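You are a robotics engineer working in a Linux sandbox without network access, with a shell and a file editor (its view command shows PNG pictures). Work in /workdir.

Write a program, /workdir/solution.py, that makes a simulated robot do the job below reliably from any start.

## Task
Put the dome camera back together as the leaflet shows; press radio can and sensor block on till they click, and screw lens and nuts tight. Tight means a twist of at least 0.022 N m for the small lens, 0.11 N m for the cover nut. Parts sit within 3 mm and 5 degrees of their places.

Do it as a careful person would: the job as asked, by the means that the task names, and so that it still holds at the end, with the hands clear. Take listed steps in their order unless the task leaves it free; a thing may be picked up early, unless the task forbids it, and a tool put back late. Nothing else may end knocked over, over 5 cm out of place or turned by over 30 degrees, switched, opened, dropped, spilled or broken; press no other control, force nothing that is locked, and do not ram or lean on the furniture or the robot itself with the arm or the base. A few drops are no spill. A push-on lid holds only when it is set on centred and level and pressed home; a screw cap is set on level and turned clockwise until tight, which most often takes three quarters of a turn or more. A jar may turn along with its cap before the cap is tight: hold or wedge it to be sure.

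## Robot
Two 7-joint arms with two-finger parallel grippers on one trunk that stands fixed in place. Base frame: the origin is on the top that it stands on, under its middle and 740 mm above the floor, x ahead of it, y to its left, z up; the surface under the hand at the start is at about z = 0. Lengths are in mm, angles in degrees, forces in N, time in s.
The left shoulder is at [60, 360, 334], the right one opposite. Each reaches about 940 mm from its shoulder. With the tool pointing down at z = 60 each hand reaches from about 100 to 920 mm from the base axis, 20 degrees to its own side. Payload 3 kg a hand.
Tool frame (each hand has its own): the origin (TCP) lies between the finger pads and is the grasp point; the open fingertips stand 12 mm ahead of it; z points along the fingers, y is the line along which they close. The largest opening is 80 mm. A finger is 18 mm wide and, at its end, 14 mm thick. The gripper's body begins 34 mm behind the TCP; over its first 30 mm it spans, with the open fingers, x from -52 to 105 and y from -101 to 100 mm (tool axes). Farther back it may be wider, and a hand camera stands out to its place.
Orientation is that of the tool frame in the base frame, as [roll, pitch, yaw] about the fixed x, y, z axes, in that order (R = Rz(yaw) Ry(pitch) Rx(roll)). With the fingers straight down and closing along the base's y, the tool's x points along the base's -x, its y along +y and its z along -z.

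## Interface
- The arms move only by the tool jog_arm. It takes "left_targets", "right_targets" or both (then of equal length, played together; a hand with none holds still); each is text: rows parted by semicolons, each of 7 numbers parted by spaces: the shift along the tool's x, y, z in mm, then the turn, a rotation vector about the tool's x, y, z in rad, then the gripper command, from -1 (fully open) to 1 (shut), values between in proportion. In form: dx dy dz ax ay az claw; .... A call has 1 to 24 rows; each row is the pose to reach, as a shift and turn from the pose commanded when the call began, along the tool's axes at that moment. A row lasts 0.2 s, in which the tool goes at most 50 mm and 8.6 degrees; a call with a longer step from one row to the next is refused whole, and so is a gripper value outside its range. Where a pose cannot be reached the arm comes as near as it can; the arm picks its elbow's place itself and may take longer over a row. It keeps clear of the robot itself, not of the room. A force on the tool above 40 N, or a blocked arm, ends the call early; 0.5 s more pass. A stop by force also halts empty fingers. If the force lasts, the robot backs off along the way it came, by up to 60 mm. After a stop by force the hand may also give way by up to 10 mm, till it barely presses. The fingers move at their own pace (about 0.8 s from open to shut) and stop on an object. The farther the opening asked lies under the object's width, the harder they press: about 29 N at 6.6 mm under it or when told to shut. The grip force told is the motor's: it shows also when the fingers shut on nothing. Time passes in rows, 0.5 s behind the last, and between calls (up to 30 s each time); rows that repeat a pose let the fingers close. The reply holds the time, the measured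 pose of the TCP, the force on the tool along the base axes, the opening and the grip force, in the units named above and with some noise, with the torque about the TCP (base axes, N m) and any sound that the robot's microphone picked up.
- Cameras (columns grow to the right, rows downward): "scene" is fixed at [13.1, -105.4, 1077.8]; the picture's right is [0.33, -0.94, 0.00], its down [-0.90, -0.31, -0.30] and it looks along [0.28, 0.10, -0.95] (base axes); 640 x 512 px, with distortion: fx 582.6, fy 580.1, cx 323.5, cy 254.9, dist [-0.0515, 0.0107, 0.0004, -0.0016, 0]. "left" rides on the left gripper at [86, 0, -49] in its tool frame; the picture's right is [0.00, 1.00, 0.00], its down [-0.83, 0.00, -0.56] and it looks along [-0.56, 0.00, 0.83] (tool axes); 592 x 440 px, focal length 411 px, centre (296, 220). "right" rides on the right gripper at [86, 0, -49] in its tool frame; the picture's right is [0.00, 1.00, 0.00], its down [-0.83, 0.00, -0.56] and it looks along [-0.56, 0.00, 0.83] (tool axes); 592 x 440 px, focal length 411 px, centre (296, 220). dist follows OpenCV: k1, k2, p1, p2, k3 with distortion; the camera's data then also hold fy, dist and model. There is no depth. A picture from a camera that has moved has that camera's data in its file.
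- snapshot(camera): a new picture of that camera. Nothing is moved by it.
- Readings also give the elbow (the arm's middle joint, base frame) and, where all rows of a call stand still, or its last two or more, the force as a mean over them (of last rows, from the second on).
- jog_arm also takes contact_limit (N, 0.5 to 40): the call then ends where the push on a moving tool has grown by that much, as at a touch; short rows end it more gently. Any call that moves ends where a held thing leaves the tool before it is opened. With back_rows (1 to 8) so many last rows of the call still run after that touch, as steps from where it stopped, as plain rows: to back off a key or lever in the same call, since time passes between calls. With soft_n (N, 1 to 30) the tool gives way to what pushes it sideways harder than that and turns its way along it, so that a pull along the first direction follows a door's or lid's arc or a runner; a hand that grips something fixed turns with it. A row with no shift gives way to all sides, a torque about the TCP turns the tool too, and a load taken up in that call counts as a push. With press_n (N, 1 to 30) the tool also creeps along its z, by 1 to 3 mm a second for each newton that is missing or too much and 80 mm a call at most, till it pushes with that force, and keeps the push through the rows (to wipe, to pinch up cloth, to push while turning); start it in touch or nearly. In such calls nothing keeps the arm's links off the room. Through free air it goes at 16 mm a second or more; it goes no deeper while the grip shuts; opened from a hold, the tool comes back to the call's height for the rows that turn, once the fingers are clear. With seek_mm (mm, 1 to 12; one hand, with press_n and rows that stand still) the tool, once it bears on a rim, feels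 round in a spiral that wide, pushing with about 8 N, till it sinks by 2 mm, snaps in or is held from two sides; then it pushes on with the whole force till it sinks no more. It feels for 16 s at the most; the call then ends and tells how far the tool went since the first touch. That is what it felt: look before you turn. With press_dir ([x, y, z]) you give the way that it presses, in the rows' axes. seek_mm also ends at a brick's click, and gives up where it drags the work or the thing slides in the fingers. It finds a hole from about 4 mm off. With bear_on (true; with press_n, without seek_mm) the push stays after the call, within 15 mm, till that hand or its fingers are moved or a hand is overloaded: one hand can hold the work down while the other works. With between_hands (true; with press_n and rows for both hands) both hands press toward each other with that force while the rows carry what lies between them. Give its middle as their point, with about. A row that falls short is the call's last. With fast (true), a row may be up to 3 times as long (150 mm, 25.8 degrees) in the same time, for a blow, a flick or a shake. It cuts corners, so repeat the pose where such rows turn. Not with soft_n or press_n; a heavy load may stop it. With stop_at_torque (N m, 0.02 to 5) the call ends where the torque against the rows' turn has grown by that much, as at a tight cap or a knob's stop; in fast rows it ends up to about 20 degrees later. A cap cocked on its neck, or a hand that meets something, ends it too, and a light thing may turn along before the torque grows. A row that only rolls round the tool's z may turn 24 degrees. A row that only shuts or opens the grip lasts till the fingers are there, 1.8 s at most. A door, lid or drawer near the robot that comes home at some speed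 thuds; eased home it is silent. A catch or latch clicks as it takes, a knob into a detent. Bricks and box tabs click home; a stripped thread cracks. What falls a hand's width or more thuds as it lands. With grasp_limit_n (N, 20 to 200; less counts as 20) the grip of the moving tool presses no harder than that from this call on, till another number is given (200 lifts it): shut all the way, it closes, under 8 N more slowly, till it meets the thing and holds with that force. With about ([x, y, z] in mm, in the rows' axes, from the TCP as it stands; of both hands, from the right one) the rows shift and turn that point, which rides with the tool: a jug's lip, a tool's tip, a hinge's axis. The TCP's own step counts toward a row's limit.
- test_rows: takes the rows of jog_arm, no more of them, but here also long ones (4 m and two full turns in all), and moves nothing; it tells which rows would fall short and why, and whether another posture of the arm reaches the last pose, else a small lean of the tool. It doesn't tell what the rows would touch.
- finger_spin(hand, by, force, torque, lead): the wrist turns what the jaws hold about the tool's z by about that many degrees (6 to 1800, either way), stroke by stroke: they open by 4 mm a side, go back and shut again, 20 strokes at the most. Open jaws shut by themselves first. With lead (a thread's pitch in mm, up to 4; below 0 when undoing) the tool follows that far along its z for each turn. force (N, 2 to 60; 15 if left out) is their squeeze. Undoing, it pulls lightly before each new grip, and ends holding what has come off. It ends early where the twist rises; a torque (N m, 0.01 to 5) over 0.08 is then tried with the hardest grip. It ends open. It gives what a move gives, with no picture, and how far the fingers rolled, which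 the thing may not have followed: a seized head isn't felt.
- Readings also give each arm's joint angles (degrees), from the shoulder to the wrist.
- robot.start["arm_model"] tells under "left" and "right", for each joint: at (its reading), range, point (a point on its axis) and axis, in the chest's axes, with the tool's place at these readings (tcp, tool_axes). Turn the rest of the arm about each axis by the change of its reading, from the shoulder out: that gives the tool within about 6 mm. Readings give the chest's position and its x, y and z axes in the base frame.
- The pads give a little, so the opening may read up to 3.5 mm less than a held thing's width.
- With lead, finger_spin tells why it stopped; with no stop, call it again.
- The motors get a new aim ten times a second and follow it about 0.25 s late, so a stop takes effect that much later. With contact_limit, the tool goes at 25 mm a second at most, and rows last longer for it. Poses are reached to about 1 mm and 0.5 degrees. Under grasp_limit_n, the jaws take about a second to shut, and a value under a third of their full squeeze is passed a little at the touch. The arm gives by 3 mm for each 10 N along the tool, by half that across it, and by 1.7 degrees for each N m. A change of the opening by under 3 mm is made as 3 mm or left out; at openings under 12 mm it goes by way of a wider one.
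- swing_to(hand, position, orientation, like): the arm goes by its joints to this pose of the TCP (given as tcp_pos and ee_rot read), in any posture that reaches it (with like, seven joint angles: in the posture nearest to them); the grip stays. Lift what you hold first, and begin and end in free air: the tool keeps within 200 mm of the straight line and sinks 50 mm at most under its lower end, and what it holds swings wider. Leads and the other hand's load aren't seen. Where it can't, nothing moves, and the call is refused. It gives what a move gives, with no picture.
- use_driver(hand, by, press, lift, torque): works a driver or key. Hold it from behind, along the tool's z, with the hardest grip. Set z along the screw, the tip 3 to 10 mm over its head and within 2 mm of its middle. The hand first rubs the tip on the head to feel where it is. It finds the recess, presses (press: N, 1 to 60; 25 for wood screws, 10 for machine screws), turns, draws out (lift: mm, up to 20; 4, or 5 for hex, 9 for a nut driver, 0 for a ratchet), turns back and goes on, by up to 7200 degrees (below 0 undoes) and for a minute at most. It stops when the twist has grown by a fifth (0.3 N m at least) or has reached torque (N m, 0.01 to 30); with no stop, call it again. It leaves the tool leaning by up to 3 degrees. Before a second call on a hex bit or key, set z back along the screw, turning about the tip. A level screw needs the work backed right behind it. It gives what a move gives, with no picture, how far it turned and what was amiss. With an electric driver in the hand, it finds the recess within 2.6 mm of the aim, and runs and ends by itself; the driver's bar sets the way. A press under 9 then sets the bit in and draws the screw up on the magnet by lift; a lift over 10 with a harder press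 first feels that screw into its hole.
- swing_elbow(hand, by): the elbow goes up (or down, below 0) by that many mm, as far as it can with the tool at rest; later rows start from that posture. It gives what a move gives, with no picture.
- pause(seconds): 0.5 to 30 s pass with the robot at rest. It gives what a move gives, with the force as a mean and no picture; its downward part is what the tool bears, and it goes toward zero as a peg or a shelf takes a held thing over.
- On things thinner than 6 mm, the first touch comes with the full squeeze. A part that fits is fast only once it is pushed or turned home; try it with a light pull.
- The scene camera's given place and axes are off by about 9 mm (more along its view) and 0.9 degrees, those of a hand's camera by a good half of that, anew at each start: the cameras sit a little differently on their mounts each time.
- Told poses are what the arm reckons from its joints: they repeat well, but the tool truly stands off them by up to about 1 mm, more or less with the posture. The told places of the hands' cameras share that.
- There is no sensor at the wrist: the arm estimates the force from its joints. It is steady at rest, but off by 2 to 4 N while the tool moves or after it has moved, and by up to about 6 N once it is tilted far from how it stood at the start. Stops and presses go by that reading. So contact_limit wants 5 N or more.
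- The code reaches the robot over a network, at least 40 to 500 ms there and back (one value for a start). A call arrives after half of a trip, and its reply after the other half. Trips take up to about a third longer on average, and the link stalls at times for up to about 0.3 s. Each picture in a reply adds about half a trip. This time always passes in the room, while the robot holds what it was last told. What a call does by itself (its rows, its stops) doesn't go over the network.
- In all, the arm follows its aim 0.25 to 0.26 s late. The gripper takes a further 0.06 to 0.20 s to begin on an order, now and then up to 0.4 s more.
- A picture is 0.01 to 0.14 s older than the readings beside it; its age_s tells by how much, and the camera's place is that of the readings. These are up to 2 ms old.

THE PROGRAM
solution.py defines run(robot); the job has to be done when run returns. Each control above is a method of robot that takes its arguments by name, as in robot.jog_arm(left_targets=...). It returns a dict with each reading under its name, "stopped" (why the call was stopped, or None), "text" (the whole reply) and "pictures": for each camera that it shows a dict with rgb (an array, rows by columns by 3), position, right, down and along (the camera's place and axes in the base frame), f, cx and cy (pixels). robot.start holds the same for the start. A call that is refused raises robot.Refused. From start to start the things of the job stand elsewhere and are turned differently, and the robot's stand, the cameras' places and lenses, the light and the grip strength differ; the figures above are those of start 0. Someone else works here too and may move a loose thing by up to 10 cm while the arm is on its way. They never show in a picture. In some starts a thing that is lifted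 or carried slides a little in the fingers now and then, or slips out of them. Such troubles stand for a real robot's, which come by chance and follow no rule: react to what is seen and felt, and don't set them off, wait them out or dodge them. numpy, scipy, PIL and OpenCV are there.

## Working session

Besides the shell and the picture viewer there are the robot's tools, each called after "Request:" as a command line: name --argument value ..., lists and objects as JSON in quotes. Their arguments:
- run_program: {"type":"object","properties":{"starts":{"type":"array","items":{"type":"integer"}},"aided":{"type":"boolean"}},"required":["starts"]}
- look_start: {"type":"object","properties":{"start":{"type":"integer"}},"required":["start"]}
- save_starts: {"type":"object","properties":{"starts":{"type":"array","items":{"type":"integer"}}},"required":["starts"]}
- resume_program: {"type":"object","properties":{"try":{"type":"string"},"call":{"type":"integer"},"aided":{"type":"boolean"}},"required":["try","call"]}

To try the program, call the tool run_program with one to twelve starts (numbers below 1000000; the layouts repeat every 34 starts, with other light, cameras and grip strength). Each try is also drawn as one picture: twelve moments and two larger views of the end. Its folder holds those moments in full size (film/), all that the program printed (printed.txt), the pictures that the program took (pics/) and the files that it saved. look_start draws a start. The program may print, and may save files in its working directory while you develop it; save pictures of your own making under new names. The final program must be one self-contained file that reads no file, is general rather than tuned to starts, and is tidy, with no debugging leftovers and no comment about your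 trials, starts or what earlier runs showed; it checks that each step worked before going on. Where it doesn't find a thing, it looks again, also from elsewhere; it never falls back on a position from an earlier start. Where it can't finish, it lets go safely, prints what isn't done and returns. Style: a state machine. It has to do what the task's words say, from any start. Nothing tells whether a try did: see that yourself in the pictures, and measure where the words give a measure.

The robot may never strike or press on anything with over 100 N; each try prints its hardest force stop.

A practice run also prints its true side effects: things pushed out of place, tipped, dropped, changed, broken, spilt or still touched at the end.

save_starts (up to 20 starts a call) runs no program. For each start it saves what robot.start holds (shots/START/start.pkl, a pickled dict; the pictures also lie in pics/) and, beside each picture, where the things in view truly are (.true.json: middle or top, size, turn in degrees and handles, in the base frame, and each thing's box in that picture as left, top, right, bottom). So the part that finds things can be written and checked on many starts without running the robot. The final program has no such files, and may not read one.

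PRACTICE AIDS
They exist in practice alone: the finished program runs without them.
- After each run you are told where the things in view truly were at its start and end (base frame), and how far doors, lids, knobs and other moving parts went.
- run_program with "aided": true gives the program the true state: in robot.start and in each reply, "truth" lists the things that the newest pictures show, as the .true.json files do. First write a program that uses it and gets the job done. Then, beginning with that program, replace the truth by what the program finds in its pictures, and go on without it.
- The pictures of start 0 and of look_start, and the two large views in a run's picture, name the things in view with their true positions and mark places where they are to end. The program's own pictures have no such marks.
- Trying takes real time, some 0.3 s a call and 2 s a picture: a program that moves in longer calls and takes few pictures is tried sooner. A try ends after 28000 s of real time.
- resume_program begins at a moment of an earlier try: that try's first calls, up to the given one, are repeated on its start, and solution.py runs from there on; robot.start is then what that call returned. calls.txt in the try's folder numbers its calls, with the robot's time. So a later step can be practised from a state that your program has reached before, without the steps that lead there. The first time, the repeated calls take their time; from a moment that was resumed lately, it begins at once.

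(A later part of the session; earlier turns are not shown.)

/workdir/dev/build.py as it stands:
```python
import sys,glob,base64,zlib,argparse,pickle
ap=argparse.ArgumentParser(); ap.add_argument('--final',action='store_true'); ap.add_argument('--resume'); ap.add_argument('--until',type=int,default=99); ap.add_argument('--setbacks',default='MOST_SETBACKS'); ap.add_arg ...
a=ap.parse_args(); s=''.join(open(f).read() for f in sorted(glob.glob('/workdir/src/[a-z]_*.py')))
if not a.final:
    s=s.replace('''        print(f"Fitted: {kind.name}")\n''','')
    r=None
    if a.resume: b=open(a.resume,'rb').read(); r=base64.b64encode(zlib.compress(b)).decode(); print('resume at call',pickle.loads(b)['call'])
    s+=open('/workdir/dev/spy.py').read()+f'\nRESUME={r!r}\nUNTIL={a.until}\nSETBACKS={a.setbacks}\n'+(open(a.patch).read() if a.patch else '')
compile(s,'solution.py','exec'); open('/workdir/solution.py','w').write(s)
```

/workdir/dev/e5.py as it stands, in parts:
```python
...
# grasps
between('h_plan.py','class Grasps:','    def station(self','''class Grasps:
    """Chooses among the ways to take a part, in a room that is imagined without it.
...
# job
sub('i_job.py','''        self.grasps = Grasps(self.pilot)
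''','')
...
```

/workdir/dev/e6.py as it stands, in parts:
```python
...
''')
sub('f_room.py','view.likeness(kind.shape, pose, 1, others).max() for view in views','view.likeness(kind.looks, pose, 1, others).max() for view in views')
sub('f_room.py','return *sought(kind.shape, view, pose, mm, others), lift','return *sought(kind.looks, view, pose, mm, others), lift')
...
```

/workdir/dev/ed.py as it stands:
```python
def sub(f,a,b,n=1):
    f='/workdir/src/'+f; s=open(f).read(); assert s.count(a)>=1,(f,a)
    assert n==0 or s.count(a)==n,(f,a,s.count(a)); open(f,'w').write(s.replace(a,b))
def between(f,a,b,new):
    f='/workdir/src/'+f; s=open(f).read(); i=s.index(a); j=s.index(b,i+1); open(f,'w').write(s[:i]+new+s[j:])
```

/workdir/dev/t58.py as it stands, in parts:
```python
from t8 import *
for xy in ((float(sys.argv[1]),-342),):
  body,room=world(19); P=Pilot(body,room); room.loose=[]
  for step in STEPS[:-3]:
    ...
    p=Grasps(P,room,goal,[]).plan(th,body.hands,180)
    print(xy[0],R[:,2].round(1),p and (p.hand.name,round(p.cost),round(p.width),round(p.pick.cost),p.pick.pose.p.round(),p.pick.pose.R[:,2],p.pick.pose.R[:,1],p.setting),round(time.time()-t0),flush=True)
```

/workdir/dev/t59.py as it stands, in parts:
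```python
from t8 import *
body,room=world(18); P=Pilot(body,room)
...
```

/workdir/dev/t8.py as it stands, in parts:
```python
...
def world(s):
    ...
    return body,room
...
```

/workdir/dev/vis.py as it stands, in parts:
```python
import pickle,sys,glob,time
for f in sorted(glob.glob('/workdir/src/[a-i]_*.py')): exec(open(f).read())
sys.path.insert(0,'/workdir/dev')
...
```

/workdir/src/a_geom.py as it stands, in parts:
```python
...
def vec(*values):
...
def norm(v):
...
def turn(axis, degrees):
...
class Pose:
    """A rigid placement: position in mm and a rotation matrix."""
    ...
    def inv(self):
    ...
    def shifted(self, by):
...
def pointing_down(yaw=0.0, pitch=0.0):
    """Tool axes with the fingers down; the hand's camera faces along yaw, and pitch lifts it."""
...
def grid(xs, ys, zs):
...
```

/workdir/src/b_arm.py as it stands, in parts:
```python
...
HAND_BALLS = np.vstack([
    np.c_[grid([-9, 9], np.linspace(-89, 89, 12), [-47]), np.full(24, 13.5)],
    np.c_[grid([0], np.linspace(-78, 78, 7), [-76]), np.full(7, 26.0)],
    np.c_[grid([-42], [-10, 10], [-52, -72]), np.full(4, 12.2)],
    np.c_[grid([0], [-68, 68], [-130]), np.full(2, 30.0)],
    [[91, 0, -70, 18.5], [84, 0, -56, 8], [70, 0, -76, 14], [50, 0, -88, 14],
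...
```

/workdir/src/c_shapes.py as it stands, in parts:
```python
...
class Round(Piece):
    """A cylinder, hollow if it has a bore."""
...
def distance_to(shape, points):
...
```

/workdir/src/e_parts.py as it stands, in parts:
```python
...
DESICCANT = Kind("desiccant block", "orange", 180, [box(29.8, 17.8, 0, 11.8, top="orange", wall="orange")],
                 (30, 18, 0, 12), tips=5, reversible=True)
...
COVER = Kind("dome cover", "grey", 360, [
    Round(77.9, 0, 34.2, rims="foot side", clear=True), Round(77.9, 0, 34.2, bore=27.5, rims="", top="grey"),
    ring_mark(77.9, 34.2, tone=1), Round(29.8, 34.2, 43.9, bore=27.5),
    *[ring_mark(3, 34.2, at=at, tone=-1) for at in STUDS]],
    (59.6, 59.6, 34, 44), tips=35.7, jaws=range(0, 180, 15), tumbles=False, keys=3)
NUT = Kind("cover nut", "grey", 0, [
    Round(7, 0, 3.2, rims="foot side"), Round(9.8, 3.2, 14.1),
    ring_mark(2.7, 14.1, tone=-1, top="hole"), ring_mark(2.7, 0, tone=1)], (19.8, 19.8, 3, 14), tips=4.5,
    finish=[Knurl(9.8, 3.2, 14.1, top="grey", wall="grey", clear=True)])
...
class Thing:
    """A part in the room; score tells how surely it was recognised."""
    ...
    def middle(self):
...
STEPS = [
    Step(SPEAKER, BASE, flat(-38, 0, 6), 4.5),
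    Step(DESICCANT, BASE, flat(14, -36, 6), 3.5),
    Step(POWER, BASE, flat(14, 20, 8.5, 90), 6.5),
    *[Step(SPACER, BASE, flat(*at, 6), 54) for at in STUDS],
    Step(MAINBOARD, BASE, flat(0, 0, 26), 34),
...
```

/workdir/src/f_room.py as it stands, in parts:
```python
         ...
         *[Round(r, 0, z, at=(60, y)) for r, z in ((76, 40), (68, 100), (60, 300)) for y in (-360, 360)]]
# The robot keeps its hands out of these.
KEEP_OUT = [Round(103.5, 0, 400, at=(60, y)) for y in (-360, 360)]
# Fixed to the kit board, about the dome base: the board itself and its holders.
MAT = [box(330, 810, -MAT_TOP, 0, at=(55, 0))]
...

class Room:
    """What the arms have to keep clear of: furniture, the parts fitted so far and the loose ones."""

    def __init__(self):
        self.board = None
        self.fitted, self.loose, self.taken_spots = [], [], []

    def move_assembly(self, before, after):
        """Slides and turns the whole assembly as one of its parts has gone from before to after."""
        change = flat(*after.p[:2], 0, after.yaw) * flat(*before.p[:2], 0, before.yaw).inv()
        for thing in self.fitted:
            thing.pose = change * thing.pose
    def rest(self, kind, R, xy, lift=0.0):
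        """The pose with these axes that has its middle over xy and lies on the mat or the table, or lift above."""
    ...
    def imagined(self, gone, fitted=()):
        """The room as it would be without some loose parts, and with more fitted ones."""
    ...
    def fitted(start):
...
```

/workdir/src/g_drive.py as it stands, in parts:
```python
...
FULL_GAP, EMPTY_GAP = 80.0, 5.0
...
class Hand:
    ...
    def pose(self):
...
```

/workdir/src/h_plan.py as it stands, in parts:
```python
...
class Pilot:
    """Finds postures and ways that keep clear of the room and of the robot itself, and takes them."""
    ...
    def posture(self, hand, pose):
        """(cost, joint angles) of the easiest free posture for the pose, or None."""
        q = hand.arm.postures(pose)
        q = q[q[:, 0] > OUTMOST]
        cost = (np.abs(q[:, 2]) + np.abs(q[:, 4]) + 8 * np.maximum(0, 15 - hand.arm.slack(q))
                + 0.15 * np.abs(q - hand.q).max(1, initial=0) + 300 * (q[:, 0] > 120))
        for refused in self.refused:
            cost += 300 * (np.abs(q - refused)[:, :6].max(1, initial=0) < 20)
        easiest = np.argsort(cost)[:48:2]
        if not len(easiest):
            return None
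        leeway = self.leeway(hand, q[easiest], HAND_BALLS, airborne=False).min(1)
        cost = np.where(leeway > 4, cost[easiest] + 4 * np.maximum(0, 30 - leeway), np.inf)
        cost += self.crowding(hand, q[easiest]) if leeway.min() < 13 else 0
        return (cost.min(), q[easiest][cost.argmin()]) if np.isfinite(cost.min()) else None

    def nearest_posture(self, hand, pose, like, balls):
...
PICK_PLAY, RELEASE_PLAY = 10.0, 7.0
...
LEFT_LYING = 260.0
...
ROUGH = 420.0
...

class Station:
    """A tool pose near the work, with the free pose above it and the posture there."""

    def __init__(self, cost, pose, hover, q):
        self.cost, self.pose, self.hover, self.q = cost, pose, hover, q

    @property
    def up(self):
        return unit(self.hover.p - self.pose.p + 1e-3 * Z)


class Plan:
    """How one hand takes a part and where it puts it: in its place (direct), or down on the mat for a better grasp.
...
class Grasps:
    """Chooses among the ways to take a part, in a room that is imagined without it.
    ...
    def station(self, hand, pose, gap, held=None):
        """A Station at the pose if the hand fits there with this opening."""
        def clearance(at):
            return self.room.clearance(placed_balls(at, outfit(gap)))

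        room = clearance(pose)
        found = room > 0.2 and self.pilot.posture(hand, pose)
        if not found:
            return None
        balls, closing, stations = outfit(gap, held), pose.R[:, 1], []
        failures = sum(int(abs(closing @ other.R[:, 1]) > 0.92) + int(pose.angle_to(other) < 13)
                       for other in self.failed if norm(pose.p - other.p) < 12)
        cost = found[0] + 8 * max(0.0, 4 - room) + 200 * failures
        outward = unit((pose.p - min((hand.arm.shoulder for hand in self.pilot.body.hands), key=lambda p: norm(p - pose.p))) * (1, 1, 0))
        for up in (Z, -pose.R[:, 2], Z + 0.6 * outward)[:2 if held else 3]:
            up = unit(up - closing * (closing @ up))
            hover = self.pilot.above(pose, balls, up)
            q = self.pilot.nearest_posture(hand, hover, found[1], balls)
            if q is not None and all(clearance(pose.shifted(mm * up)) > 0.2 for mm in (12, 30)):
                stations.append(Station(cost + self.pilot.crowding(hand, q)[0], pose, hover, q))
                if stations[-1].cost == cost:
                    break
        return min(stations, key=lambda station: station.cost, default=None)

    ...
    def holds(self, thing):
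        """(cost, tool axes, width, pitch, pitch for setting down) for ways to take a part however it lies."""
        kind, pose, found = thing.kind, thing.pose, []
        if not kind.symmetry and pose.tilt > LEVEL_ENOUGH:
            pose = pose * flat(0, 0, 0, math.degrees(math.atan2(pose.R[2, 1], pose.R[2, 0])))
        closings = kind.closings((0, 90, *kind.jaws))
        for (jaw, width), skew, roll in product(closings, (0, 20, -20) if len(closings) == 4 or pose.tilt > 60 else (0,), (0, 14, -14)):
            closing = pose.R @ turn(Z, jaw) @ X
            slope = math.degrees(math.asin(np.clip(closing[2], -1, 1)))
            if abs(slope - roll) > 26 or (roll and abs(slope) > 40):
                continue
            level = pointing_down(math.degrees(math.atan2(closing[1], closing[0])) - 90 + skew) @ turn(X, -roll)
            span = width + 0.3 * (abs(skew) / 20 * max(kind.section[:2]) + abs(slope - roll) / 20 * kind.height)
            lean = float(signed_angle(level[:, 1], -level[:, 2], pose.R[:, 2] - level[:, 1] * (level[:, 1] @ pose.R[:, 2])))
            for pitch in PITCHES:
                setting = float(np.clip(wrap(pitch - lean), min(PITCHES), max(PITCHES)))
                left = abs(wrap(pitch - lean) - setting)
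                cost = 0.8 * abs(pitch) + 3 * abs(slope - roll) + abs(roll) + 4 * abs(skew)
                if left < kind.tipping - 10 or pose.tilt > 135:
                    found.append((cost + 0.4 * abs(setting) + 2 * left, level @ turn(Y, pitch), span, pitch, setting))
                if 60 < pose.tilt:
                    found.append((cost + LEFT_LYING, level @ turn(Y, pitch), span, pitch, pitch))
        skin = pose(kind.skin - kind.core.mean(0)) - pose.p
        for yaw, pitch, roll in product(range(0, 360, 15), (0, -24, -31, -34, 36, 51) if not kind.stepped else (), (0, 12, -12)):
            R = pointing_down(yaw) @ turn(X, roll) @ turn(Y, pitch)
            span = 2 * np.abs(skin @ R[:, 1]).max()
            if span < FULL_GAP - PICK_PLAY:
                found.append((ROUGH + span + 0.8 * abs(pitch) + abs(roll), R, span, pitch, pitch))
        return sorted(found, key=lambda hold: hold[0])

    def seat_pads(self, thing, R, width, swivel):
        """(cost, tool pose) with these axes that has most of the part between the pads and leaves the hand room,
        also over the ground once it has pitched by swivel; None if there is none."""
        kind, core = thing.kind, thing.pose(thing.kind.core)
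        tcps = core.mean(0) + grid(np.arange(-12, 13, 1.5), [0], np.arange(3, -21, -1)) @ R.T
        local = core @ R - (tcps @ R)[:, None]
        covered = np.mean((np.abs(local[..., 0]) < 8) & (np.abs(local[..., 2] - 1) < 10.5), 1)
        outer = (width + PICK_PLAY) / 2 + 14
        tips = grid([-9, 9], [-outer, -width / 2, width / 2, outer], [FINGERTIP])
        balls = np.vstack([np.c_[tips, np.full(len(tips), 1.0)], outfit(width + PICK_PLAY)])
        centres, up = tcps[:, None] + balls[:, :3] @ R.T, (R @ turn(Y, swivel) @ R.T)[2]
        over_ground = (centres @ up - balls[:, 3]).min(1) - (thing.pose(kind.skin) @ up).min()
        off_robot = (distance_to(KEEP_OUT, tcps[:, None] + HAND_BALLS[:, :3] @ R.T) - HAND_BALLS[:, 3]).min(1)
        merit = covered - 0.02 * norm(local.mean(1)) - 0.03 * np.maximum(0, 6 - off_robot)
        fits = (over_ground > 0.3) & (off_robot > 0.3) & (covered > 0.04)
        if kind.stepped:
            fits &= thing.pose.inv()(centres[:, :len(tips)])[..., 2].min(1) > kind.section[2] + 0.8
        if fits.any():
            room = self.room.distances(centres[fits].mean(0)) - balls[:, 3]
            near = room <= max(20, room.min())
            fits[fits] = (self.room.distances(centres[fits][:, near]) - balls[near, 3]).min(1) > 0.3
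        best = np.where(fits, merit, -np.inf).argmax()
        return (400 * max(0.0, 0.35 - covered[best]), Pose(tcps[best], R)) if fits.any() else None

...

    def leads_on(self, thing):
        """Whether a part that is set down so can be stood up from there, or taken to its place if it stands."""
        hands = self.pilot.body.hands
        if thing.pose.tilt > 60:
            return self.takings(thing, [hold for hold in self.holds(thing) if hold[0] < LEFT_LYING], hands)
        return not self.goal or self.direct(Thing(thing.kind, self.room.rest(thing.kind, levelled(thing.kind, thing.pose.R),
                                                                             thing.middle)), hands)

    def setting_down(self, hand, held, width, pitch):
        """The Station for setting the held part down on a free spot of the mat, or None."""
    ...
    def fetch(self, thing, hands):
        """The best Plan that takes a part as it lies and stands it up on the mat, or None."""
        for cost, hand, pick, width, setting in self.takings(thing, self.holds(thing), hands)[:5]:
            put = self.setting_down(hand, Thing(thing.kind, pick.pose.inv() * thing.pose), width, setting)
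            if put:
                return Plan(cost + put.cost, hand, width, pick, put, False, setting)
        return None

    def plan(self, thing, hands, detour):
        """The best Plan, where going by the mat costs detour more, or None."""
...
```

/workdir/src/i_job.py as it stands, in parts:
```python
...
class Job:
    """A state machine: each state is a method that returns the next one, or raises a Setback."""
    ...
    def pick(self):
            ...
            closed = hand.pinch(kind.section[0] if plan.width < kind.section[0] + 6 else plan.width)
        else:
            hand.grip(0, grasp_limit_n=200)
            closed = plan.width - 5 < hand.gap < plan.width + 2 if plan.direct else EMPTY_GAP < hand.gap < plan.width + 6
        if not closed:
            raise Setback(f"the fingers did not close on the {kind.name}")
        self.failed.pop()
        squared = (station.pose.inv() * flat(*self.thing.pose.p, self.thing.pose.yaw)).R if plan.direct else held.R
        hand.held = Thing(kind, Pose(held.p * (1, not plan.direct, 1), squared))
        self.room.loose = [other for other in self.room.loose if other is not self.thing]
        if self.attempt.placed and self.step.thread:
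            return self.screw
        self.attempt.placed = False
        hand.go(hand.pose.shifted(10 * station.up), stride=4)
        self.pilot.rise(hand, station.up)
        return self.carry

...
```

```bash
cd /workdir/dev; cat > /tmp/e.py <<'EOF'
from ed import *
sub('f_room.py','''# The robot keeps its hands out of these.
KEEP_OUT = [Round(103.5, 0, 400, at=(60, y)) for y in (-360, 360)]
''','''# The robot keeps its hands out of these, and its fingers 123.5 mm away from the points.
KEEP_OUT, KEEP_OFF = [Round(103.5, 0, 400, at=(60, y)) for y in (-360, 360)], grid([60], [-360, 360], [83])
''')
sub('f_room.py','''

class Room:
''','''

def off_robot(tcps, R, gap):
    """How far the hand at each of these points is from where the robot refuses to take it."""
    body = distance_to(KEEP_OUT, tcps[:, None] + HAND_BALLS[:, :3] @ R.T) - HAND_BALLS[:, 3]
    fingers = tcps[:, None] + grid([0], [-gap / 2 - 6, gap / 2 + 6], [5]) @ R.T
    return np.minimum(body.min(1), norm(fingers[:, :, None] - KEEP_OFF).min((1, 2)) - 123.5)


class Room:
''')
sub('h_plan.py','''            q = self.pilot.nearest_posture(hand, hover, found[1], balls)
            if q is not None and all(''','''            allowed = min(*off_robot(np.linspace(pose.p, hover.p, 8), pose.R, gap), *off_robot(hover.p[None], pose.R, FULL_GAP)) > 0
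            q = self.pilot.nearest_posture(hand, hover, found[1], balls) if allowed else None
            if q is not None and all(''')
sub('h_plan.py','''        """(cost, tool axes, width, pitch, pitch for setting down) for ways to take a part however it lies."""''',
'''        """The Holds on a part however it lies, best first."""''')
sub('h_plan.py','''found.append((cost + 0.4 * abs(setting) + 2 * left, level @ turn(Y, pitch), span, pitch, setting))''','''found.append(Hold(cost + 0.4 * abs(setting) + 2 * left, level @ turn(Y, pitch), span, pitch, setting))''')
sub('h_plan.py','''found.append((cost + LEFT_LYING, level @ turn(Y, pitch), span, pitch, pitch))''','''found.append(Hold(cost + LEFT_LYING, level @ turn(Y, pitch), span, pitch, pitch))''')
between('h_plan.py','        for yaw, pitch, roll in product(range(0, 360, 15)','        local = core @ R','''        for yaw, pitch in product(range(0, 360, 10), (0, -24, -31, -33, 36, 51) if not kind.stepped else ()):
            R = pointing_down(yaw, pitch)
            span = 2 * np.abs(skin @ R[:, 1]).max()
            spare = FULL_GAP - PICK_PLAY - span
            for aside in (0, spare / 2, -spare / 2)[:1 if kind.soft else 3] if spare > 0 else ():
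                found.append(Hold(ROUGH + span + 3 * abs(aside) + 0.8 * abs(pitch), R, span + 2 * abs(aside), pitch, pitch, aside))
        return sorted(found, key=lambda hold: hold.cost)

    def seat_pads(self, thing, hold):
        """(cost, tool pose) for the Hold that has most of the part between the pads and leaves the hand room,
        also over the ground once it is pitched for setting down; None if there is none."""
        kind, core, R, width = thing.kind, thing.pose(thing.kind.core), hold.R, hold.width
        tcps = core.mean(0) + grid(np.arange(-12, 13, 1.5), [hold.aside], np.arange(3, -21, -1)) @ R.T
''')
sub('h_plan.py','(R @ turn(Y, swivel) @ R.T)[2]','(R @ turn(Y, hold.setting - hold.pitch) @ R.T)[2]')
between('h_plan.py','        off_robot = (distance_to','        if kind.stepped','''        allowed = off_robot(tcps, R, width + PICK_PLAY)
        merit = covered - 0.02 * norm(local.mean(1)[:, ::2]) - 0.03 * np.maximum(0, 6 - allowed)
        fits = (over_ground > 0.3) & (allowed > 0.3) & (covered > 0.04)
''')
between('h_plan.py','        return (400 * max(0.0, 0.35','    def leads_on','''        return (np.interp(covered[best], (0, 0.2, 0.35), (440, 60, 0)), Pose(tcps[best], R)) if fits.any() else None

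    def takings(self, thing, holds, hands):
        """(cost, hand, Station, Hold) for the best of these holds that have room."""
        found = []
        for hold in holds:
            if found and hold.cost > min(taking[0] for taking in found) - 25:
                break
            seated = self.seat_pads(thing, hold)
            for hand in hands if seated else ():
                pick = self.station(hand, seated[1], hold.width + PICK_PLAY)
                found += [(hold.cost + seated[0] + pick.cost, hand, pick, hold)] if pick else []
        return sorted(found, key=lambda taking: taking[0])

''')
sub('h_plan.py','if hold[0] < LEFT_LYING]','if hold.cost < LEFT_LYING]')
between('h_plan.py','        for cost, hand, pick, width, setting in self.takings','        return None\n\n    def plan','''        for cost, hand, pick, hold in self.takings(thing, self.holds(thing), hands)[:5]:
            put = self.setting_down(hand, centred(thing.kind, pick.pose.inv() * thing.pose), hold.width, hold.setting)
            if put:
                return Plan(cost + put.cost, hand, hold.width, pick, put, False, hold.setting)
''')
sub('h_plan.py','''class Station:
''','''class Hold:
    """A way to close on a part: the tool's axes and pitch, the width to span and the pitch for setting it down.

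    With aside, the tool stands off along its closing line, and one finger sweeps the part to the middle.
    """

    def __init__(self, cost, R, width, pitch, setting, aside=0.0):
        self.cost, self.R, self.width, self.pitch, self.setting, self.aside = cost, R, width, pitch, setting, aside


def centred(kind, pose):
    """The held Thing, which lay at this pose in tool axes, once the fingers have pushed it to their middle."""
    return Thing(kind, pose.shifted(-pose(kind.core.mean(0))[1] * Y))


class Station:
''')
sub('i_job.py','hand.held = Thing(kind, Pose(held.p * (1, not plan.direct, 1), squared))','hand.held = centred(kind, Pose(held.p, squared))')
EOF
PYTHONPATH=. python3 /tmp/e.py; sed -i 's/^for xy in ((float(sys.argv\[1\]),-342),):/for xy in ((float(sys.argv[1]),-342.6),):/' t58.py; (timeout 500 python3 t59.py > /tmp/o1 2>&1 &) ; timeout 500 python3 t58.py 170.6; sleep 5; cat /tmp/o1
```

```text
170.6 [0. 0. 1.] ('left', 880, 23, 410, array([ 177., -339.,   23.]), array([-0.77, -0.16, -0.62]), array([ 0.  ,  0.97, -0.24]), 50.0) 8
170.6 [-1.   0.2  0. ] ('left', 916, 20, 271, array([ 178., -341.,   23.]), array([-0.78, -0.02, -0.62]), array([ 0.17,  0.96, -0.24]), 50) 10
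170.6 [-1.  0.  0.] ('left', 1038, 20, 393, array([ 178., -340.,   23.]), array([-0.77, -0.14, -0.62]), array([ 0.02,  0.97, -0.24]), 50) 9
170.6 [-1.  -0.2  0. ] ('left', 1037, 70, 354, array([ 180., -318.,   18.]), array([-0.54,  0.  , -0.84]), array([-0., -1.,  0.]), -33) 9
170.6 [-0.7 -0.7  0. ] ('left', 1041, 70, 351, array([ 180., -320.,   18.]), array([-0.54,  0.  , -0.84]), array([-0., -1.,  0.]), -33) 7
170.6 [ 0. -1.  0.] ('left', 1023, 70, 357, array([ 180., -318.,   18.]), array([-0.54,  0.  , -0.84]), array([-0., -1.,  0.]), -33) 7
170.6 [ 0.7 -0.7  0. ] ('left', 1018, 70, 360, array([ 182., -320.,   18.]), array([-0.52,  0.  , -0.86]), array([-0., -1.,  0.]), -31) 7
170.6 [ 1. -0.  0.] ('left', 835, 20, 400, array([ 181., -343.,   22.]), array([-0.57, -0.  , -0.82]), array([ 0., -1.,  0.]), 54.0) 9
170.6 [0.7 0.7 0. ] ('right', 942, 26, 336, array([ 180., -338.,   24.]), array([-0.73, -0.34, -0.59]), array([-0.42,  0.91,  0.  ]), -35.0) 8
170.6 [0. 1. 0.] ('left', 996, 19, 383, array([ 181., -339.,   18.]), array([-0.54, -0.09, -0.84]), array([ 0.17, -0.98,  0.  ]), -33) 7
170.6 [-0.7  0.7  0. ] ('left', 1028, 70, 369, array([ 181., -318.,   17.]), array([-0.52,  0.  , -0.86]), array([-0., -1.,  0.]), -31) 7
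[166. 324.   0.] -96.99999999999999 [('power board', array([159., 231.,   6.])), ('desiccant block', array([166., 324.,   6.])), ('brass spacer', array([250., 261.,  18.]))]
(166.49, 325.28) 83.1 ('right', 1044, 70, 383, array([176., 309.,  19.]), array([-0.54, -0.09, -0.84]), array([ 0.17, -0.98,  0.  ]), -33) 5
(166, 324) -96.99999999999999 ('right', 994, 70, 365, array([177., 307.,  18.]), array([-0.54, -0.09, -0.84]), array([ 0.17, -0.98,  0.  ]), -33) 5
(166, 324) 83 ('right', 994, 70, 365, array([177., 307.,  18.]), array([-0.54, -0.09, -0.84]), array([ 0.17, -0.98,  0.  ]), -33) 5
(166, 324) 0 ('right', 649, 18, 368, array([184., 324.,  16.]), array([-0.5 , -0.  , -0.87]), array([ 0., -1.,  0.]), -30.0) 5
(166, 324) 45 ('right', 995, 70, 350, array([177., 306.,  18.]), array([-0.54, -0.09, -0.84]), array([ 0.17, -0.98,  0.  ]), -33) 5
(164, 324) 83 ('right', 1031, 70, 375, array([176., 308.,  18.]), array([-0.54, -0.09, -0.84]), array([ 0.17, -0.98,  0.  ]), -33) 5
(162, 324) 83 ('right', 1124, 70, 384, array([176., 308.,  18.]), array([-0.54, -0.09, -0.84]), array([ 0.17, -0.98,  0.  ]), -33) 5
(166, 360) 83 ('right', 1327, 70, 370, array([186., 372.,  18.]), array([-0.51,  0.19, -0.84]), array([-0.34, -0.94,  0.  ]), -33) 5
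(166, 360) 0 ('right', 1102, 70, 383, array([186., 376.,  18.]), array([-0.51,  0.19, -0.84]), array([-0.34, -0.94,  0.  ]), -33) 5
```

```bash
cd /workdir/dev; cat > t66.py <<'EOF'
from t8 import *
def cov(th,p):
    l=p.pick.pose.inv()(th.pose(th.kind.core)); return np.mean((np.abs(l[:,0])<8)&(np.abs(l[:,2]-1)<10.5))
if __name__=='__main__':
  for s in map(int,sys.argv[1:]):
    try: body,room=world(s)
    except IndexError: print(s,'no mainboard'); continue
    P=Pilot(body,room); o=''; t0=time.time()
    for step in STEPS:
        host=[t for t in room.fitted if t.kind is step.host][0]; goal=host.pose*step.place
        th=[t for t in room.loose if t.kind is step.kind]
        if th:
            if th[0].pose.tilt>1 or th[0].middle[0]<230 or step.kind is COVER:
              p=Grasps(P,room.imagined([th[0]]),goal,[]).plan(th[0],body.hands,180)
              if not p: o+=f' [{step.kind.name} NONE {th[0].middle.round()} t{th[0].pose.tilt:.0f}]'
              elif p.direct: o+=' '+p.hand.name[0]+'%.0f'%p.cost
              else: o+=f' ({step.kind.name[:5]} {p.hand.name[0]} t{th[0].pose.tilt:.0f} c{p.cost:.0f} w{p.width:.0f} cov{cov(th[0],p):.2f})'
            room.loose.remove(th[0])
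        room.fitted.append(Thing(step.kind,goal))
    print(s,round(time.time()-t0),o,flush=True)
EOF
(timeout 560 python3 t66.py $(seq 0 16) > /tmp/o1 2>&1 &) ; timeout 560 python3 t66.py $(seq 17 33); sleep 10; cat /tmp/o1
```

```text
17 18  (desic r t0 c160 w30 cov0.48) (power r t15 c111 w18 cov0.64) (brass l t0 c352 w17 cov0.30) l94 l47 (dome  l t0 c56 w60 cov0.74) (cover l t90 c388 w20 cov0.60)
18 8  (desic r t0 c994 w70 cov0.27) (power r t0 c113 w19 cov0.50) l43 l36 l22
19 10  (desic l t0 c102 w30 cov0.32) (power r t12 c43 w18 cov0.59) (brass l t90 c315 w13 cov0.90) r25 l19
20 16  r74 (power l t12 c97 w20 cov0.38) l248 r210 l30 l165
21 9  (desic l t0 c552 w39 cov0.39) (power r t13 c378 w19 cov0.28) r39 r34 l38 (cover l t19 c59 w20 cov0.89)
22 4  r83 l39 r42 r179 r115 l115
23 15  (desic l t90 c712 w43 cov0.40) (power r t17 c46 w19 cov0.54) (brass r t90 c334 w13 cov0.90) r85
24 61  (desic l t0 c188 w39 cov0.31) r195 r40 l29 r38 (cover r t0 c324 w20 cov0.83) [cover nut NONE [123. -10.   7.] t0]
25 12  l104 l171 l145 r137 (dome  r t0 c46 w60 cov0.74) (cover r t0 c217 w20 cov0.80)
26 13  (desic l t90 c388 w31 cov0.62) (power r t15 c76 w19 cov0.41) l35 (dome  r t0 c38 w60 cov0.80) (cover l t0 c229 w20 cov0.82)
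27 7  r33 (power r t13 c72 w21 cov0.38) l40 r40 (brass r t0 c89 w13 cov0.99) l29
28 6  (power r t9 c65 w19 cov0.45) r41 r122 (lens  r t33 c190 w28 cov0.51) r101
29 4  (desic l t0 c453 w30 cov0.44) (power r t10 c44 w20 cov0.46) l48 r47
30 50  l177 (power l t17 c279 w20 cov0.28) (brass r t0 c288 w17 cov0.57) l223 (brass r t0 c57 w13 cov1.00) l45 r213 (cover l t0 c139 w23 cov0.37)
31 12  (desic r t0 c377 w18 cov0.26) (power r t10 c138 w20 cov0.35) (brass r t90 c350 w13 cov0.39) r46 r83 (cover r t0 c262 w20 cov0.81)
32 15  (desic l t19 c291 w18 cov0.25) r111 l85 l234 (dome  r t0 c46 w60 cov0.74) (cover r t0 c215 w20 cov0.33)
33 11  (power r t13 c66 w18 cov0.42) (brass r t0 c117 w13 cov0.96) r35 (brass l t0 c261 w13 cov0.91) l31 (cover l t20 c132 w20 cov0.75)
0 9  (desic r t23 c410 w18 cov0.30) (power r t10 c36 w19 cov0.62) r44 (brass l t0 c232 w13 cov0.92) l40 l137
1 9  l135 l34 l128 (dome  r t0 c27 w60 cov0.80) (cover l t0 c197 w20 cov0.83)
2 16  (desic l t24 c198 w33 cov0.54) (power r t0 c89 w19 cov0.50) (brass r t90 c490 w13 cov0.42) r42 r222 l21
3 17  (power r t0 c111 w19 cov0.44) r40 r36 (brass l t0 c324 w13 cov0.92) l32 (cover l t0 c126 w20 cov0.96)
4 2  (desic l t36 c66 w31 cov0.48) r49 r102 r42
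5 5  r44 (power l t11 c199 w20 cov0.30) r97 r48 l23 (cover l t41 c151 w20 cov0.82)
6 14  (desic r t0 c98 w30 cov0.60) (power l t11 c58 w19 cov0.43) (brass l t90 c394 w13 cov0.38) r54 r100 (cover l t0 c130 w20 cov0.88)
7 17  l145 (power r t0 c104 w18 cov0.48) (brass r t0 c209 w13 cov0.96) (brass r t0 c125 w13 cov0.96) r37 (cover r t0 c272 w20 cov0.81)
8 15  (desic r t0 c311 w39 cov0.41) (power r t0 c27 w19 cov0.80) (brass l t0 c261 w13 cov0.91) r287 l35 r54
9 3  l27 (power r t13 c51 w20 cov0.49) r105 l26 l21
10 3  (power r t15 c116 w20 cov0.34) r35 l32 l126
11 22  l230 (power r t0 c161 w19 cov0.48) (brass r t90 c303 w13 cov0.90) (lens  l t25 c180 w28 cov0.48) r48 (cover l t0 c292 w20 cov0.82)
12 30  r237 (power l t0 c110 w19 cov0.62) (brass l t0 c229 w13 cov0.49) r46 r138 l20 l46 l20
13 5  l79 (power r t0 c354 w24 cov0.41) r138 l50 r44
14 6  l249 r67 l40 l50 (brass r t0 c56 w13 cov1.00) r87
15 11  r35 (power r t10 c61 w19 cov0.35) (brass l t0 c359 w13 cov0.48) r31 (cover l t0 c127 w20 cov0.96)
16 16  (desic r t0 c99 w30 cov0.20) (power l t0 c143 w19 cov0.50) (brass l t0 c245 w13 cov0.92) r44 (cover l t20 c56 w20 cov0.90) (cover l t0 c220 w20 cov0.83)
```

```bash
cd /workdir/dev; sed -i 's/(440, 60, 0)/(900, 60, 0)/' ../src/h_plan.py; sed -i "s#glob.glob('/workdir/src/\[a-i\]_\*.py')#glob.glob(__import__('os').environ.get('SRC','/workdir/src')+'/[a-i]_*.py')#" vis.py; head -3 vis.py; sed -i 's/^from t8 import \*/from t66 import */; s/p.setting),round/p.setting,round(cov(th,p),2)),round/' t58.py; (SRC=/workdir/src_old8 timeout 500 python3 t66.py 24 30 21 23 29 32 16 0 2 12 > /tmp/o1 2>&1 &) ; timeout 500 python3 t58.py 170.6; sleep 45; cat /tmp/o1
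```

```text
import pickle,sys,glob,time
for f in sorted(glob.glob(__import__('os').environ.get('SRC','/workdir/src')+'/[a-i]_*.py')): exec(open(f).read())
sys.path.insert(0,'/workdir/dev')
170.6 [0. 0. 1.] ('left', 1048, 70, 380, array([ 181., -317.,   16.]), array([-0.52,  0.  , -0.86]), array([-0., -1.,  0.]), -31, np.float64(0.38)) 7
170.6 [-1.   0.2  0. ] ('left', 1031, 70, 350, array([ 180., -318.,   18.]), array([-0.54,  0.  , -0.84]), array([-0., -1.,  0.]), -33, np.float64(0.29)) 8
170.6 [-1.  0.  0.] ('left', 1020, 70, 347, array([ 180., -317.,   18.]), array([-0.54,  0.  , -0.84]), array([-0., -1.,  0.]), -33, np.float64(0.32)) 9
170.6 [-1.  -0.2  0. ] ('left', 1037, 70, 354, array([ 180., -318.,   18.]), array([-0.54,  0.  , -0.84]), array([-0., -1.,  0.]), -33, np.float64(0.29)) 9
170.6 [-0.7 -0.7  0. ] ('left', 1041, 70, 351, array([ 180., -320.,   18.]), array([-0.54,  0.  , -0.84]), array([-0., -1.,  0.]), -33, np.float64(0.28)) 7
170.6 [ 0. -1.  0.] ('left', 1023, 70, 357, array([ 180., -318.,   18.]), array([-0.54,  0.  , -0.84]), array([-0., -1.,  0.]), -33, np.float64(0.4)) 7
170.6 [ 0.7 -0.7  0. ] ('left', 1018, 70, 360, array([ 182., -320.,   18.]), array([-0.52,  0.  , -0.86]), array([-0., -1.,  0.]), -31, np.float64(0.39)) 7
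170.6 [ 1. -0.  0.] ('left', 1019, 20, 400, array([ 181., -343.,   22.]), array([-0.57, -0.  , -0.82]), array([ 0., -1.,  0.]), 54.0, np.float64(0.12)) 9
170.6 [0.7 0.7 0. ] ('left', 1004, 22, 397, array([ 181., -340.,   19.]), array([-0.54, -0.09, -0.84]), array([ 0.17, -0.98,  0.  ]), -33, np.float64(0.29)) 8
170.6 [0. 1. 0.] ('left', 996, 19, 383, array([ 181., -339.,   18.]), array([-0.54, -0.09, -0.84]), array([ 0.17, -0.98,  0.  ]), -33, np.float64(0.26)) 7
170.6 [-0.7  0.7  0. ] ('left', 1028, 70, 369, array([ 181., -318.,   17.]), array([-0.52,  0.  , -0.86]), array([-0., -1.,  0.]), -31, np.float64(0.35)) 7
24 42  (desic l t0 c188 w39 cov0.31) r195 r40 l29 r38 (cover r t0 c324 w20 cov0.83) (cover l t0 c838 w21 cov0.08)
30 47  l177 (power l t17 c279 w20 cov0.28) (brass r t0 c288 w17 cov0.57) l223 (brass r t0 c57 w13 cov1.00) l45 r213 (cover l t0 c139 w23 cov0.37)
21 8  (desic l t0 c552 w39 cov0.39) (power r t13 c378 w19 cov0.28) r39 r34 l38 (cover l t19 c59 w20 cov0.89)
23 11  (desic l t90 c712 w43 cov0.40) (power r t17 c46 w19 cov0.54) (brass r t90 c334 w13 cov0.90) r85
29 3  (desic l t0 c453 w30 cov0.44) (power r t10 c44 w20 cov0.46) l48 r47
32 14  (desic l t19 c291 w18 cov0.25) r111 l85 l234 (dome  r t0 c46 w60 cov0.74) (cover r t0 c215 w20 cov0.33)
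```

```bash
cd /workdir/dev; cat > p_sweep.py <<'EOF'

def patch(J):
    choose = Job.choose; J.done = 0
    def once(self):
        if self.done >= 1 and not self.attempt.setbacks % 100 > 50 and self.moved: return self.finish
        self.done += 1
        if self.done > 5: return self.finish
        near = [t for t in self.room.loose if t.kind is DESICCANT and norm(t.middle[:2] - (60, 360)) < 125]
        if near: self.thing = near[0]
        else:
            old = [t for t in self.room.loose if norm(t.middle[:2] - (170, -342)) < 25]
            self.thing = old[0] if old and self.done > 1 else Thing(NUT, self.room.rest(NUT, turn(Z, -91) @ turn(X, 90), vec(170, -342, 0)))
            self.room.loose = [t for t in self.room.loose if t not in old] + [self.thing]
        return self.inspect
    once.__name__ = 'once'; Job.choose = once; J.moved = False
    sd = Job.set_down
    def set_down(self):
        r = sd(self); self.moved = not self.hand.held; return r
    Job.set_down = set_down
EOF
python3 build.py --patch p_sweep.py
```

```text
(no output)
```

Request:
run_program --starts '[19,18,53,52]' --aided true

```text
start 19: the program ran to its end; ended at 209 s after 94 calls; force stops 0; side effects: none; picture: runs/037_start19/film.png
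truly, at the start (base frame, mm): power board middle [177.0, 191.0, 12.0], turned -7.0 degrees; desiccant block middle [173.0, -94.0, 6.0], turned -28.0 degrees; small loudspeaker middle [382.0, 58.0, 14.0], turned -31.0 degrees; brass spacer middle [250.0, 176.0, 18.0], turned 6.0 degrees; brass spacer middle [170.0, -19.0, 6.0], turned -86.0 degrees; brass spacer middle [250.0, 294.0, 18.0], turned 36.0 degrees; camera mainboard middle [339.0, 200.0, 20.0], turned -90.0 degrees; infrared ring middle [245.0, -190.0, 18.0], turned -90.0 degrees; lens hood middle [310.0, -190.0, 13.0], turned -90.0 degrees; black liner middle [459.0, -203.0, 20.0], turned 97.0 degrees; clear bubble middle [467.0, -85.0, 27.0], turned -73.0 degrees; dome cover middle [436.0, -415.0, 30.0], turned -166.0 degrees; radio can middle [337.0, 93.0, 14.0], turned 140.0 degrees; sensor block middle [492.0, 64.0, 19.0], turned -49.0 degrees; small lens middle [440.0, 288.0, 17.0], turned 102.0 degrees; cover nut middle [191.0, -147.0, 15.0], turned 52.0 degrees
truly, at the end (base frame, mm): power board middle [177.0, 191.0, 12.0], turned -7.0 degrees; desiccant block middle [173.0, -94.0, 6.0], turned -28.0 degrees; small loudspeaker middle [382.0, 58.0, 14.0], turned -31.0 degrees; brass spacer middle [250.0, 176.0, 18.0], turned 7.0 degrees; brass spacer middle [170.0, -19.0, 6.0], turned -86.0 degrees; brass spacer middle [250.0, 294.0, 18.0], turned 36.0 degrees; camera mainboard middle [339.0, 200.0, 20.0], turned -90.0 degrees; infrared ring middle [245.0, -190.0, 18.0], turned -90.0 degrees; lens hood middle [310.0, -190.0, 13.0], turned -90.0 degrees; black liner middle [459.0, -203.0, 20.0], turned 97.0 degrees; clear bubble middle [467.0, -85.0, 27.0], turned -73.0 degrees; dome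 cover middle [436.0, -415.0, 30.0], turned -166.0 degrees; radio can middle [337.0, 93.0, 14.0], turned 140.0 degrees; sensor block middle [492.0, 64.0, 19.0], turned -49.0 degrees; small lens middle [440.0, 288.0, 17.0], turned 102.0 degrees; cover nut middle [191.0, -147.0, 15.0], turned 52.0 degrees
done 0, calls 94, pics 23, clock 209, real 329

start 18: the program ran to its end; ended at 189 s after 87 calls; force stops 0; side effects: none; picture: runs/037_start18/film.png
truly, at the start (base frame, mm): power board middle [159.0, 231.0, 7.0], turned 0.0 degrees; desiccant block middle [166.0, 324.0, 6.0], turned 173.0 degrees; small loudspeaker middle [444.0, 111.0, 14.0], turned 108.0 degrees; brass spacer middle [158.0, -116.0, 10.0], turned 149.0 degrees; brass spacer middle [235.0, 103.0, 18.0], turned 145.0 degrees; brass spacer middle [250.0, 261.0, 18.0], turned -6.0 degrees; camera mainboard middle [339.0, 250.0, 20.0], turned -90.0 degrees; infrared ring middle [245.0, -140.0, 18.0], turned -90.0 degrees; lens hood middle [317.0, -186.0, 13.0], turned 117.0 degrees; black liner middle [385.0, -150.0, 20.0], turned -90.0 degrees; clear bubble middle [469.0, -180.0, 27.0], turned -41.0 degrees; dome cover middle [389.0, -373.0, 30.0], turned -105.0 degrees; radio can middle [401.0, 79.0, 14.0], turned 156.0 degrees; sensor block middle [431.0, -34.0, 19.0], turned -150.0 degrees; small lens middle [444.0, 284.0, 17.0], turned -18.0 degrees; cover nut middle [222.0, -253.0, 15.0], turned -87.0 degrees
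truly, at the end (base frame, mm): power board middle [159.0, 231.0, 7.0], turned 0.0 degrees; desiccant block middle [166.0, 324.0, 6.0], turned 173.0 degrees; small loudspeaker middle [444.0, 111.0, 14.0], turned 108.0 degrees; brass spacer middle [158.0, -116.0, 10.0], turned 149.0 degrees; brass spacer middle [235.0, 103.0, 18.0], turned 145.0 degrees; camera mainboard middle [339.0, 250.0, 20.0], turned -90.0 degrees; infrared ring middle [245.0, -140.0, 18.0], turned -90.0 degrees; black liner middle [385.0, -150.0, 20.0], turned -90.0 degrees; dome cover middle [389.0, -373.0, 30.0], turned -105.0 degrees; radio can middle [401.0, 79.0, 14.0], turned 156.0 degrees; sensor block middle [431.0, -34.0, 19.0], turned -150.0 degrees; small lens middle [444.0, 284.0, 17.0], turned -18.0 degrees; cover nut middle [222.0, -253.0, 15.0], turned -87.0 degrees; cover nut middle [87.0, -222.0, 7.0], turned 16.0 degrees; dome base middle [300.0, -5.0, 38.0], turned -90.0 degrees; green kit board middle [355.0, -5.0, 10.0], turned -90.0 degrees
Setback in pick loudspeaker : the fingers met something beside the desiccant block
Setback in recover loudspeaker : the right hand was stopped: out of reach
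Setback in recover loudspeaker : the right hand was stopped: out of reach
Setback in recover loudspeaker : the right hand was stopped: out of reach
Setback in recover loudspeaker : the right hand was stopped: out of reach
Setback in recover loudspeaker : the right hand was stopped: out of reach
Setback in recover loudspeaker : the right hand was stopped: out of reach
Setback in recover loudspeaker : the right hand was stopped: out of reach
Setback in recover loudspeaker : the right hand was stopped: out of reach
Setback in recover loudspeaker : the right hand was stopped: out of reach
done 0, calls 87, pics 22, clock 189, real 313

start 53: the program ran to its end; ended at 214 s after 101 calls; force stops 0; side effects: none; picture: runs/037_start53/film.png
truly, at the start (base frame, mm): power board middle [177.0, 191.0, 12.0], turned -7.0 degrees; desiccant block middle [173.0, -94.0, 6.0], turned -28.0 degrees; small loudspeaker middle [382.0, 58.0, 14.0], turned -31.0 degrees; brass spacer middle [250.0, 176.0, 18.0], turned 6.0 degrees; brass spacer middle [170.0, -19.0, 6.0], turned -86.0 degrees; brass spacer middle [250.0, 294.0, 18.0], turned 36.0 degrees; camera mainboard middle [339.0, 200.0, 20.0], turned -90.0 degrees; infrared ring middle [245.0, -190.0, 18.0], turned -90.0 degrees; lens hood middle [310.0, -190.0, 13.0], turned -90.0 degrees; black liner middle [459.0, -203.0, 20.0], turned 97.0 degrees; clear bubble middle [467.0, -85.0, 27.0], turned -73.0 degrees; dome cover middle [436.0, -415.0, 30.0], turned -166.0 degrees; radio can middle [337.0, 93.0, 14.0], turned 140.0 degrees; sensor block middle [492.0, 64.0, 19.0], turned -49.0 degrees; small lens middle [440.0, 288.0, 17.0], turned 102.0 degrees; cover nut middle [191.0, -147.0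, 15.0], turned 52.0 degrees
truly, at the end (base frame, mm): power board middle [177.0, 191.0, 12.0], turned -7.0 degrees; desiccant block middle [173.0, -94.0, 6.0], turned -28.0 degrees; small loudspeaker middle [382.0, 58.0, 14.0], turned -31.0 degrees; brass spacer middle [250.0, 176.0, 18.0], turned 6.0 degrees; brass spacer middle [170.0, -19.0, 6.0], turned -86.0 degrees; brass spacer middle [250.0, 294.0, 18.0], turned 36.0 degrees; camera mainboard middle [339.0, 200.0, 20.0], turned -90.0 degrees; infrared ring middle [245.0, -190.0, 18.0], turned -90.0 degrees; lens hood middle [310.0, -190.0, 13.0], turned -90.0 degrees; black liner middle [459.0, -203.0, 20.0], turned 97.0 degrees; clear bubble middle [467.0, -85.0, 27.0], turned -73.0 degrees; dome cover middle [436.0, -415.0, 30.0], turned -166.0 degrees; radio can middle [337.0, 93.0, 14.0], turned 140.0 degrees; sensor block middle [492.0, 64.0, 19.0], turned -49.0 degrees; small lens middle [440.0, 288.0, 17.0], turned 102.0 degrees; cover nut middle [191.0, -147.0, 15.0], turned 52.0 degrees
done 0, calls 101, pics 30, clock 214, real 340

start 52: the program ran to its end; ended at 206 s after 96 calls; force stops 0; side effects: none; picture: runs/037_start52/film.png
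truly, at the start (base frame, mm): power board middle [159.0, 231.0, 7.0], turned 0.0 degrees; desiccant block middle [167.0, 324.0, 6.0], turned 173.0 degrees; small loudspeaker middle [444.0, 111.0, 14.0], turned 108.0 degrees; brass spacer middle [158.0, -116.0, 10.0], turned 149.0 degrees; brass spacer middle [235.0, 103.0, 18.0], turned 145.0 degrees; brass spacer middle [250.0, 261.0, 18.0], turned -6.0 degrees; camera mainboard middle [339.0, 250.0, 20.0], turned -90.0 degrees; infrared ring middle [245.0, -140.0, 18.0], turned -90.0 degrees; lens hood middle [317.0, -186.0, 13.0], turned 117.0 degrees; black liner middle [385.0, -150.0, 20.0], turned -90.0 degrees; clear bubble middle [469.0, -180.0, 27.0], turned -41.0 degrees; dome cover middle [389.0, -373.0, 30.0], turned -105.0 degrees; radio can middle [401.0, 79.0, 14.0], turned 156.0 degrees; sensor block middle [431.0, -34.0, 19.0], turned -150.0 degrees; small lens middle [444.0, 284.0, 17.0], turned -18.0 degrees; cover nut middle [222.0, -253.0, 15.0], turned -87.0 degrees
truly, at the end (base frame, mm): power board middle [159.0, 231.0, 7.0], turned 0.0 degrees; desiccant block middle [480.0, 25.0, 14.0], turned -30.0 degrees; small loudspeaker middle [444.0, 111.0, 14.0], turned 108.0 degrees; brass spacer middle [158.0, -116.0, 10.0], turned 149.0 degrees; brass spacer middle [235.0, 103.0, 18.0], turned 145.0 degrees; brass spacer middle [250.0, 261.0, 18.0], turned -6.0 degrees; camera mainboard middle [339.0, 250.0, 20.0], turned -90.0 degrees; infrared ring middle [245.0, -140.0, 18.0], turned -90.0 degrees; lens hood middle [317.0, -186.0, 13.0], turned 117.0 degrees; black liner middle [385.0, -150.0, 20.0], turned -90.0 degrees; clear bubble middle [469.0, -180.0, 27.0], turned -41.0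 degrees; dome cover middle [389.0, -373.0, 30.0], turned -105.0 degrees; radio can middle [401.0, 79.0, 14.0], turned 156.0 degrees; sensor block middle [431.0, -34.0, 19.0], turned -150.0 degrees; small lens middle [444.0, 284.0, 17.0], turned -18.0 degrees; cover nut middle [222.0, -253.0, 15.0], turned -87.0 degrees
done 0, calls 96, pics 23, clock 206, real 305
```

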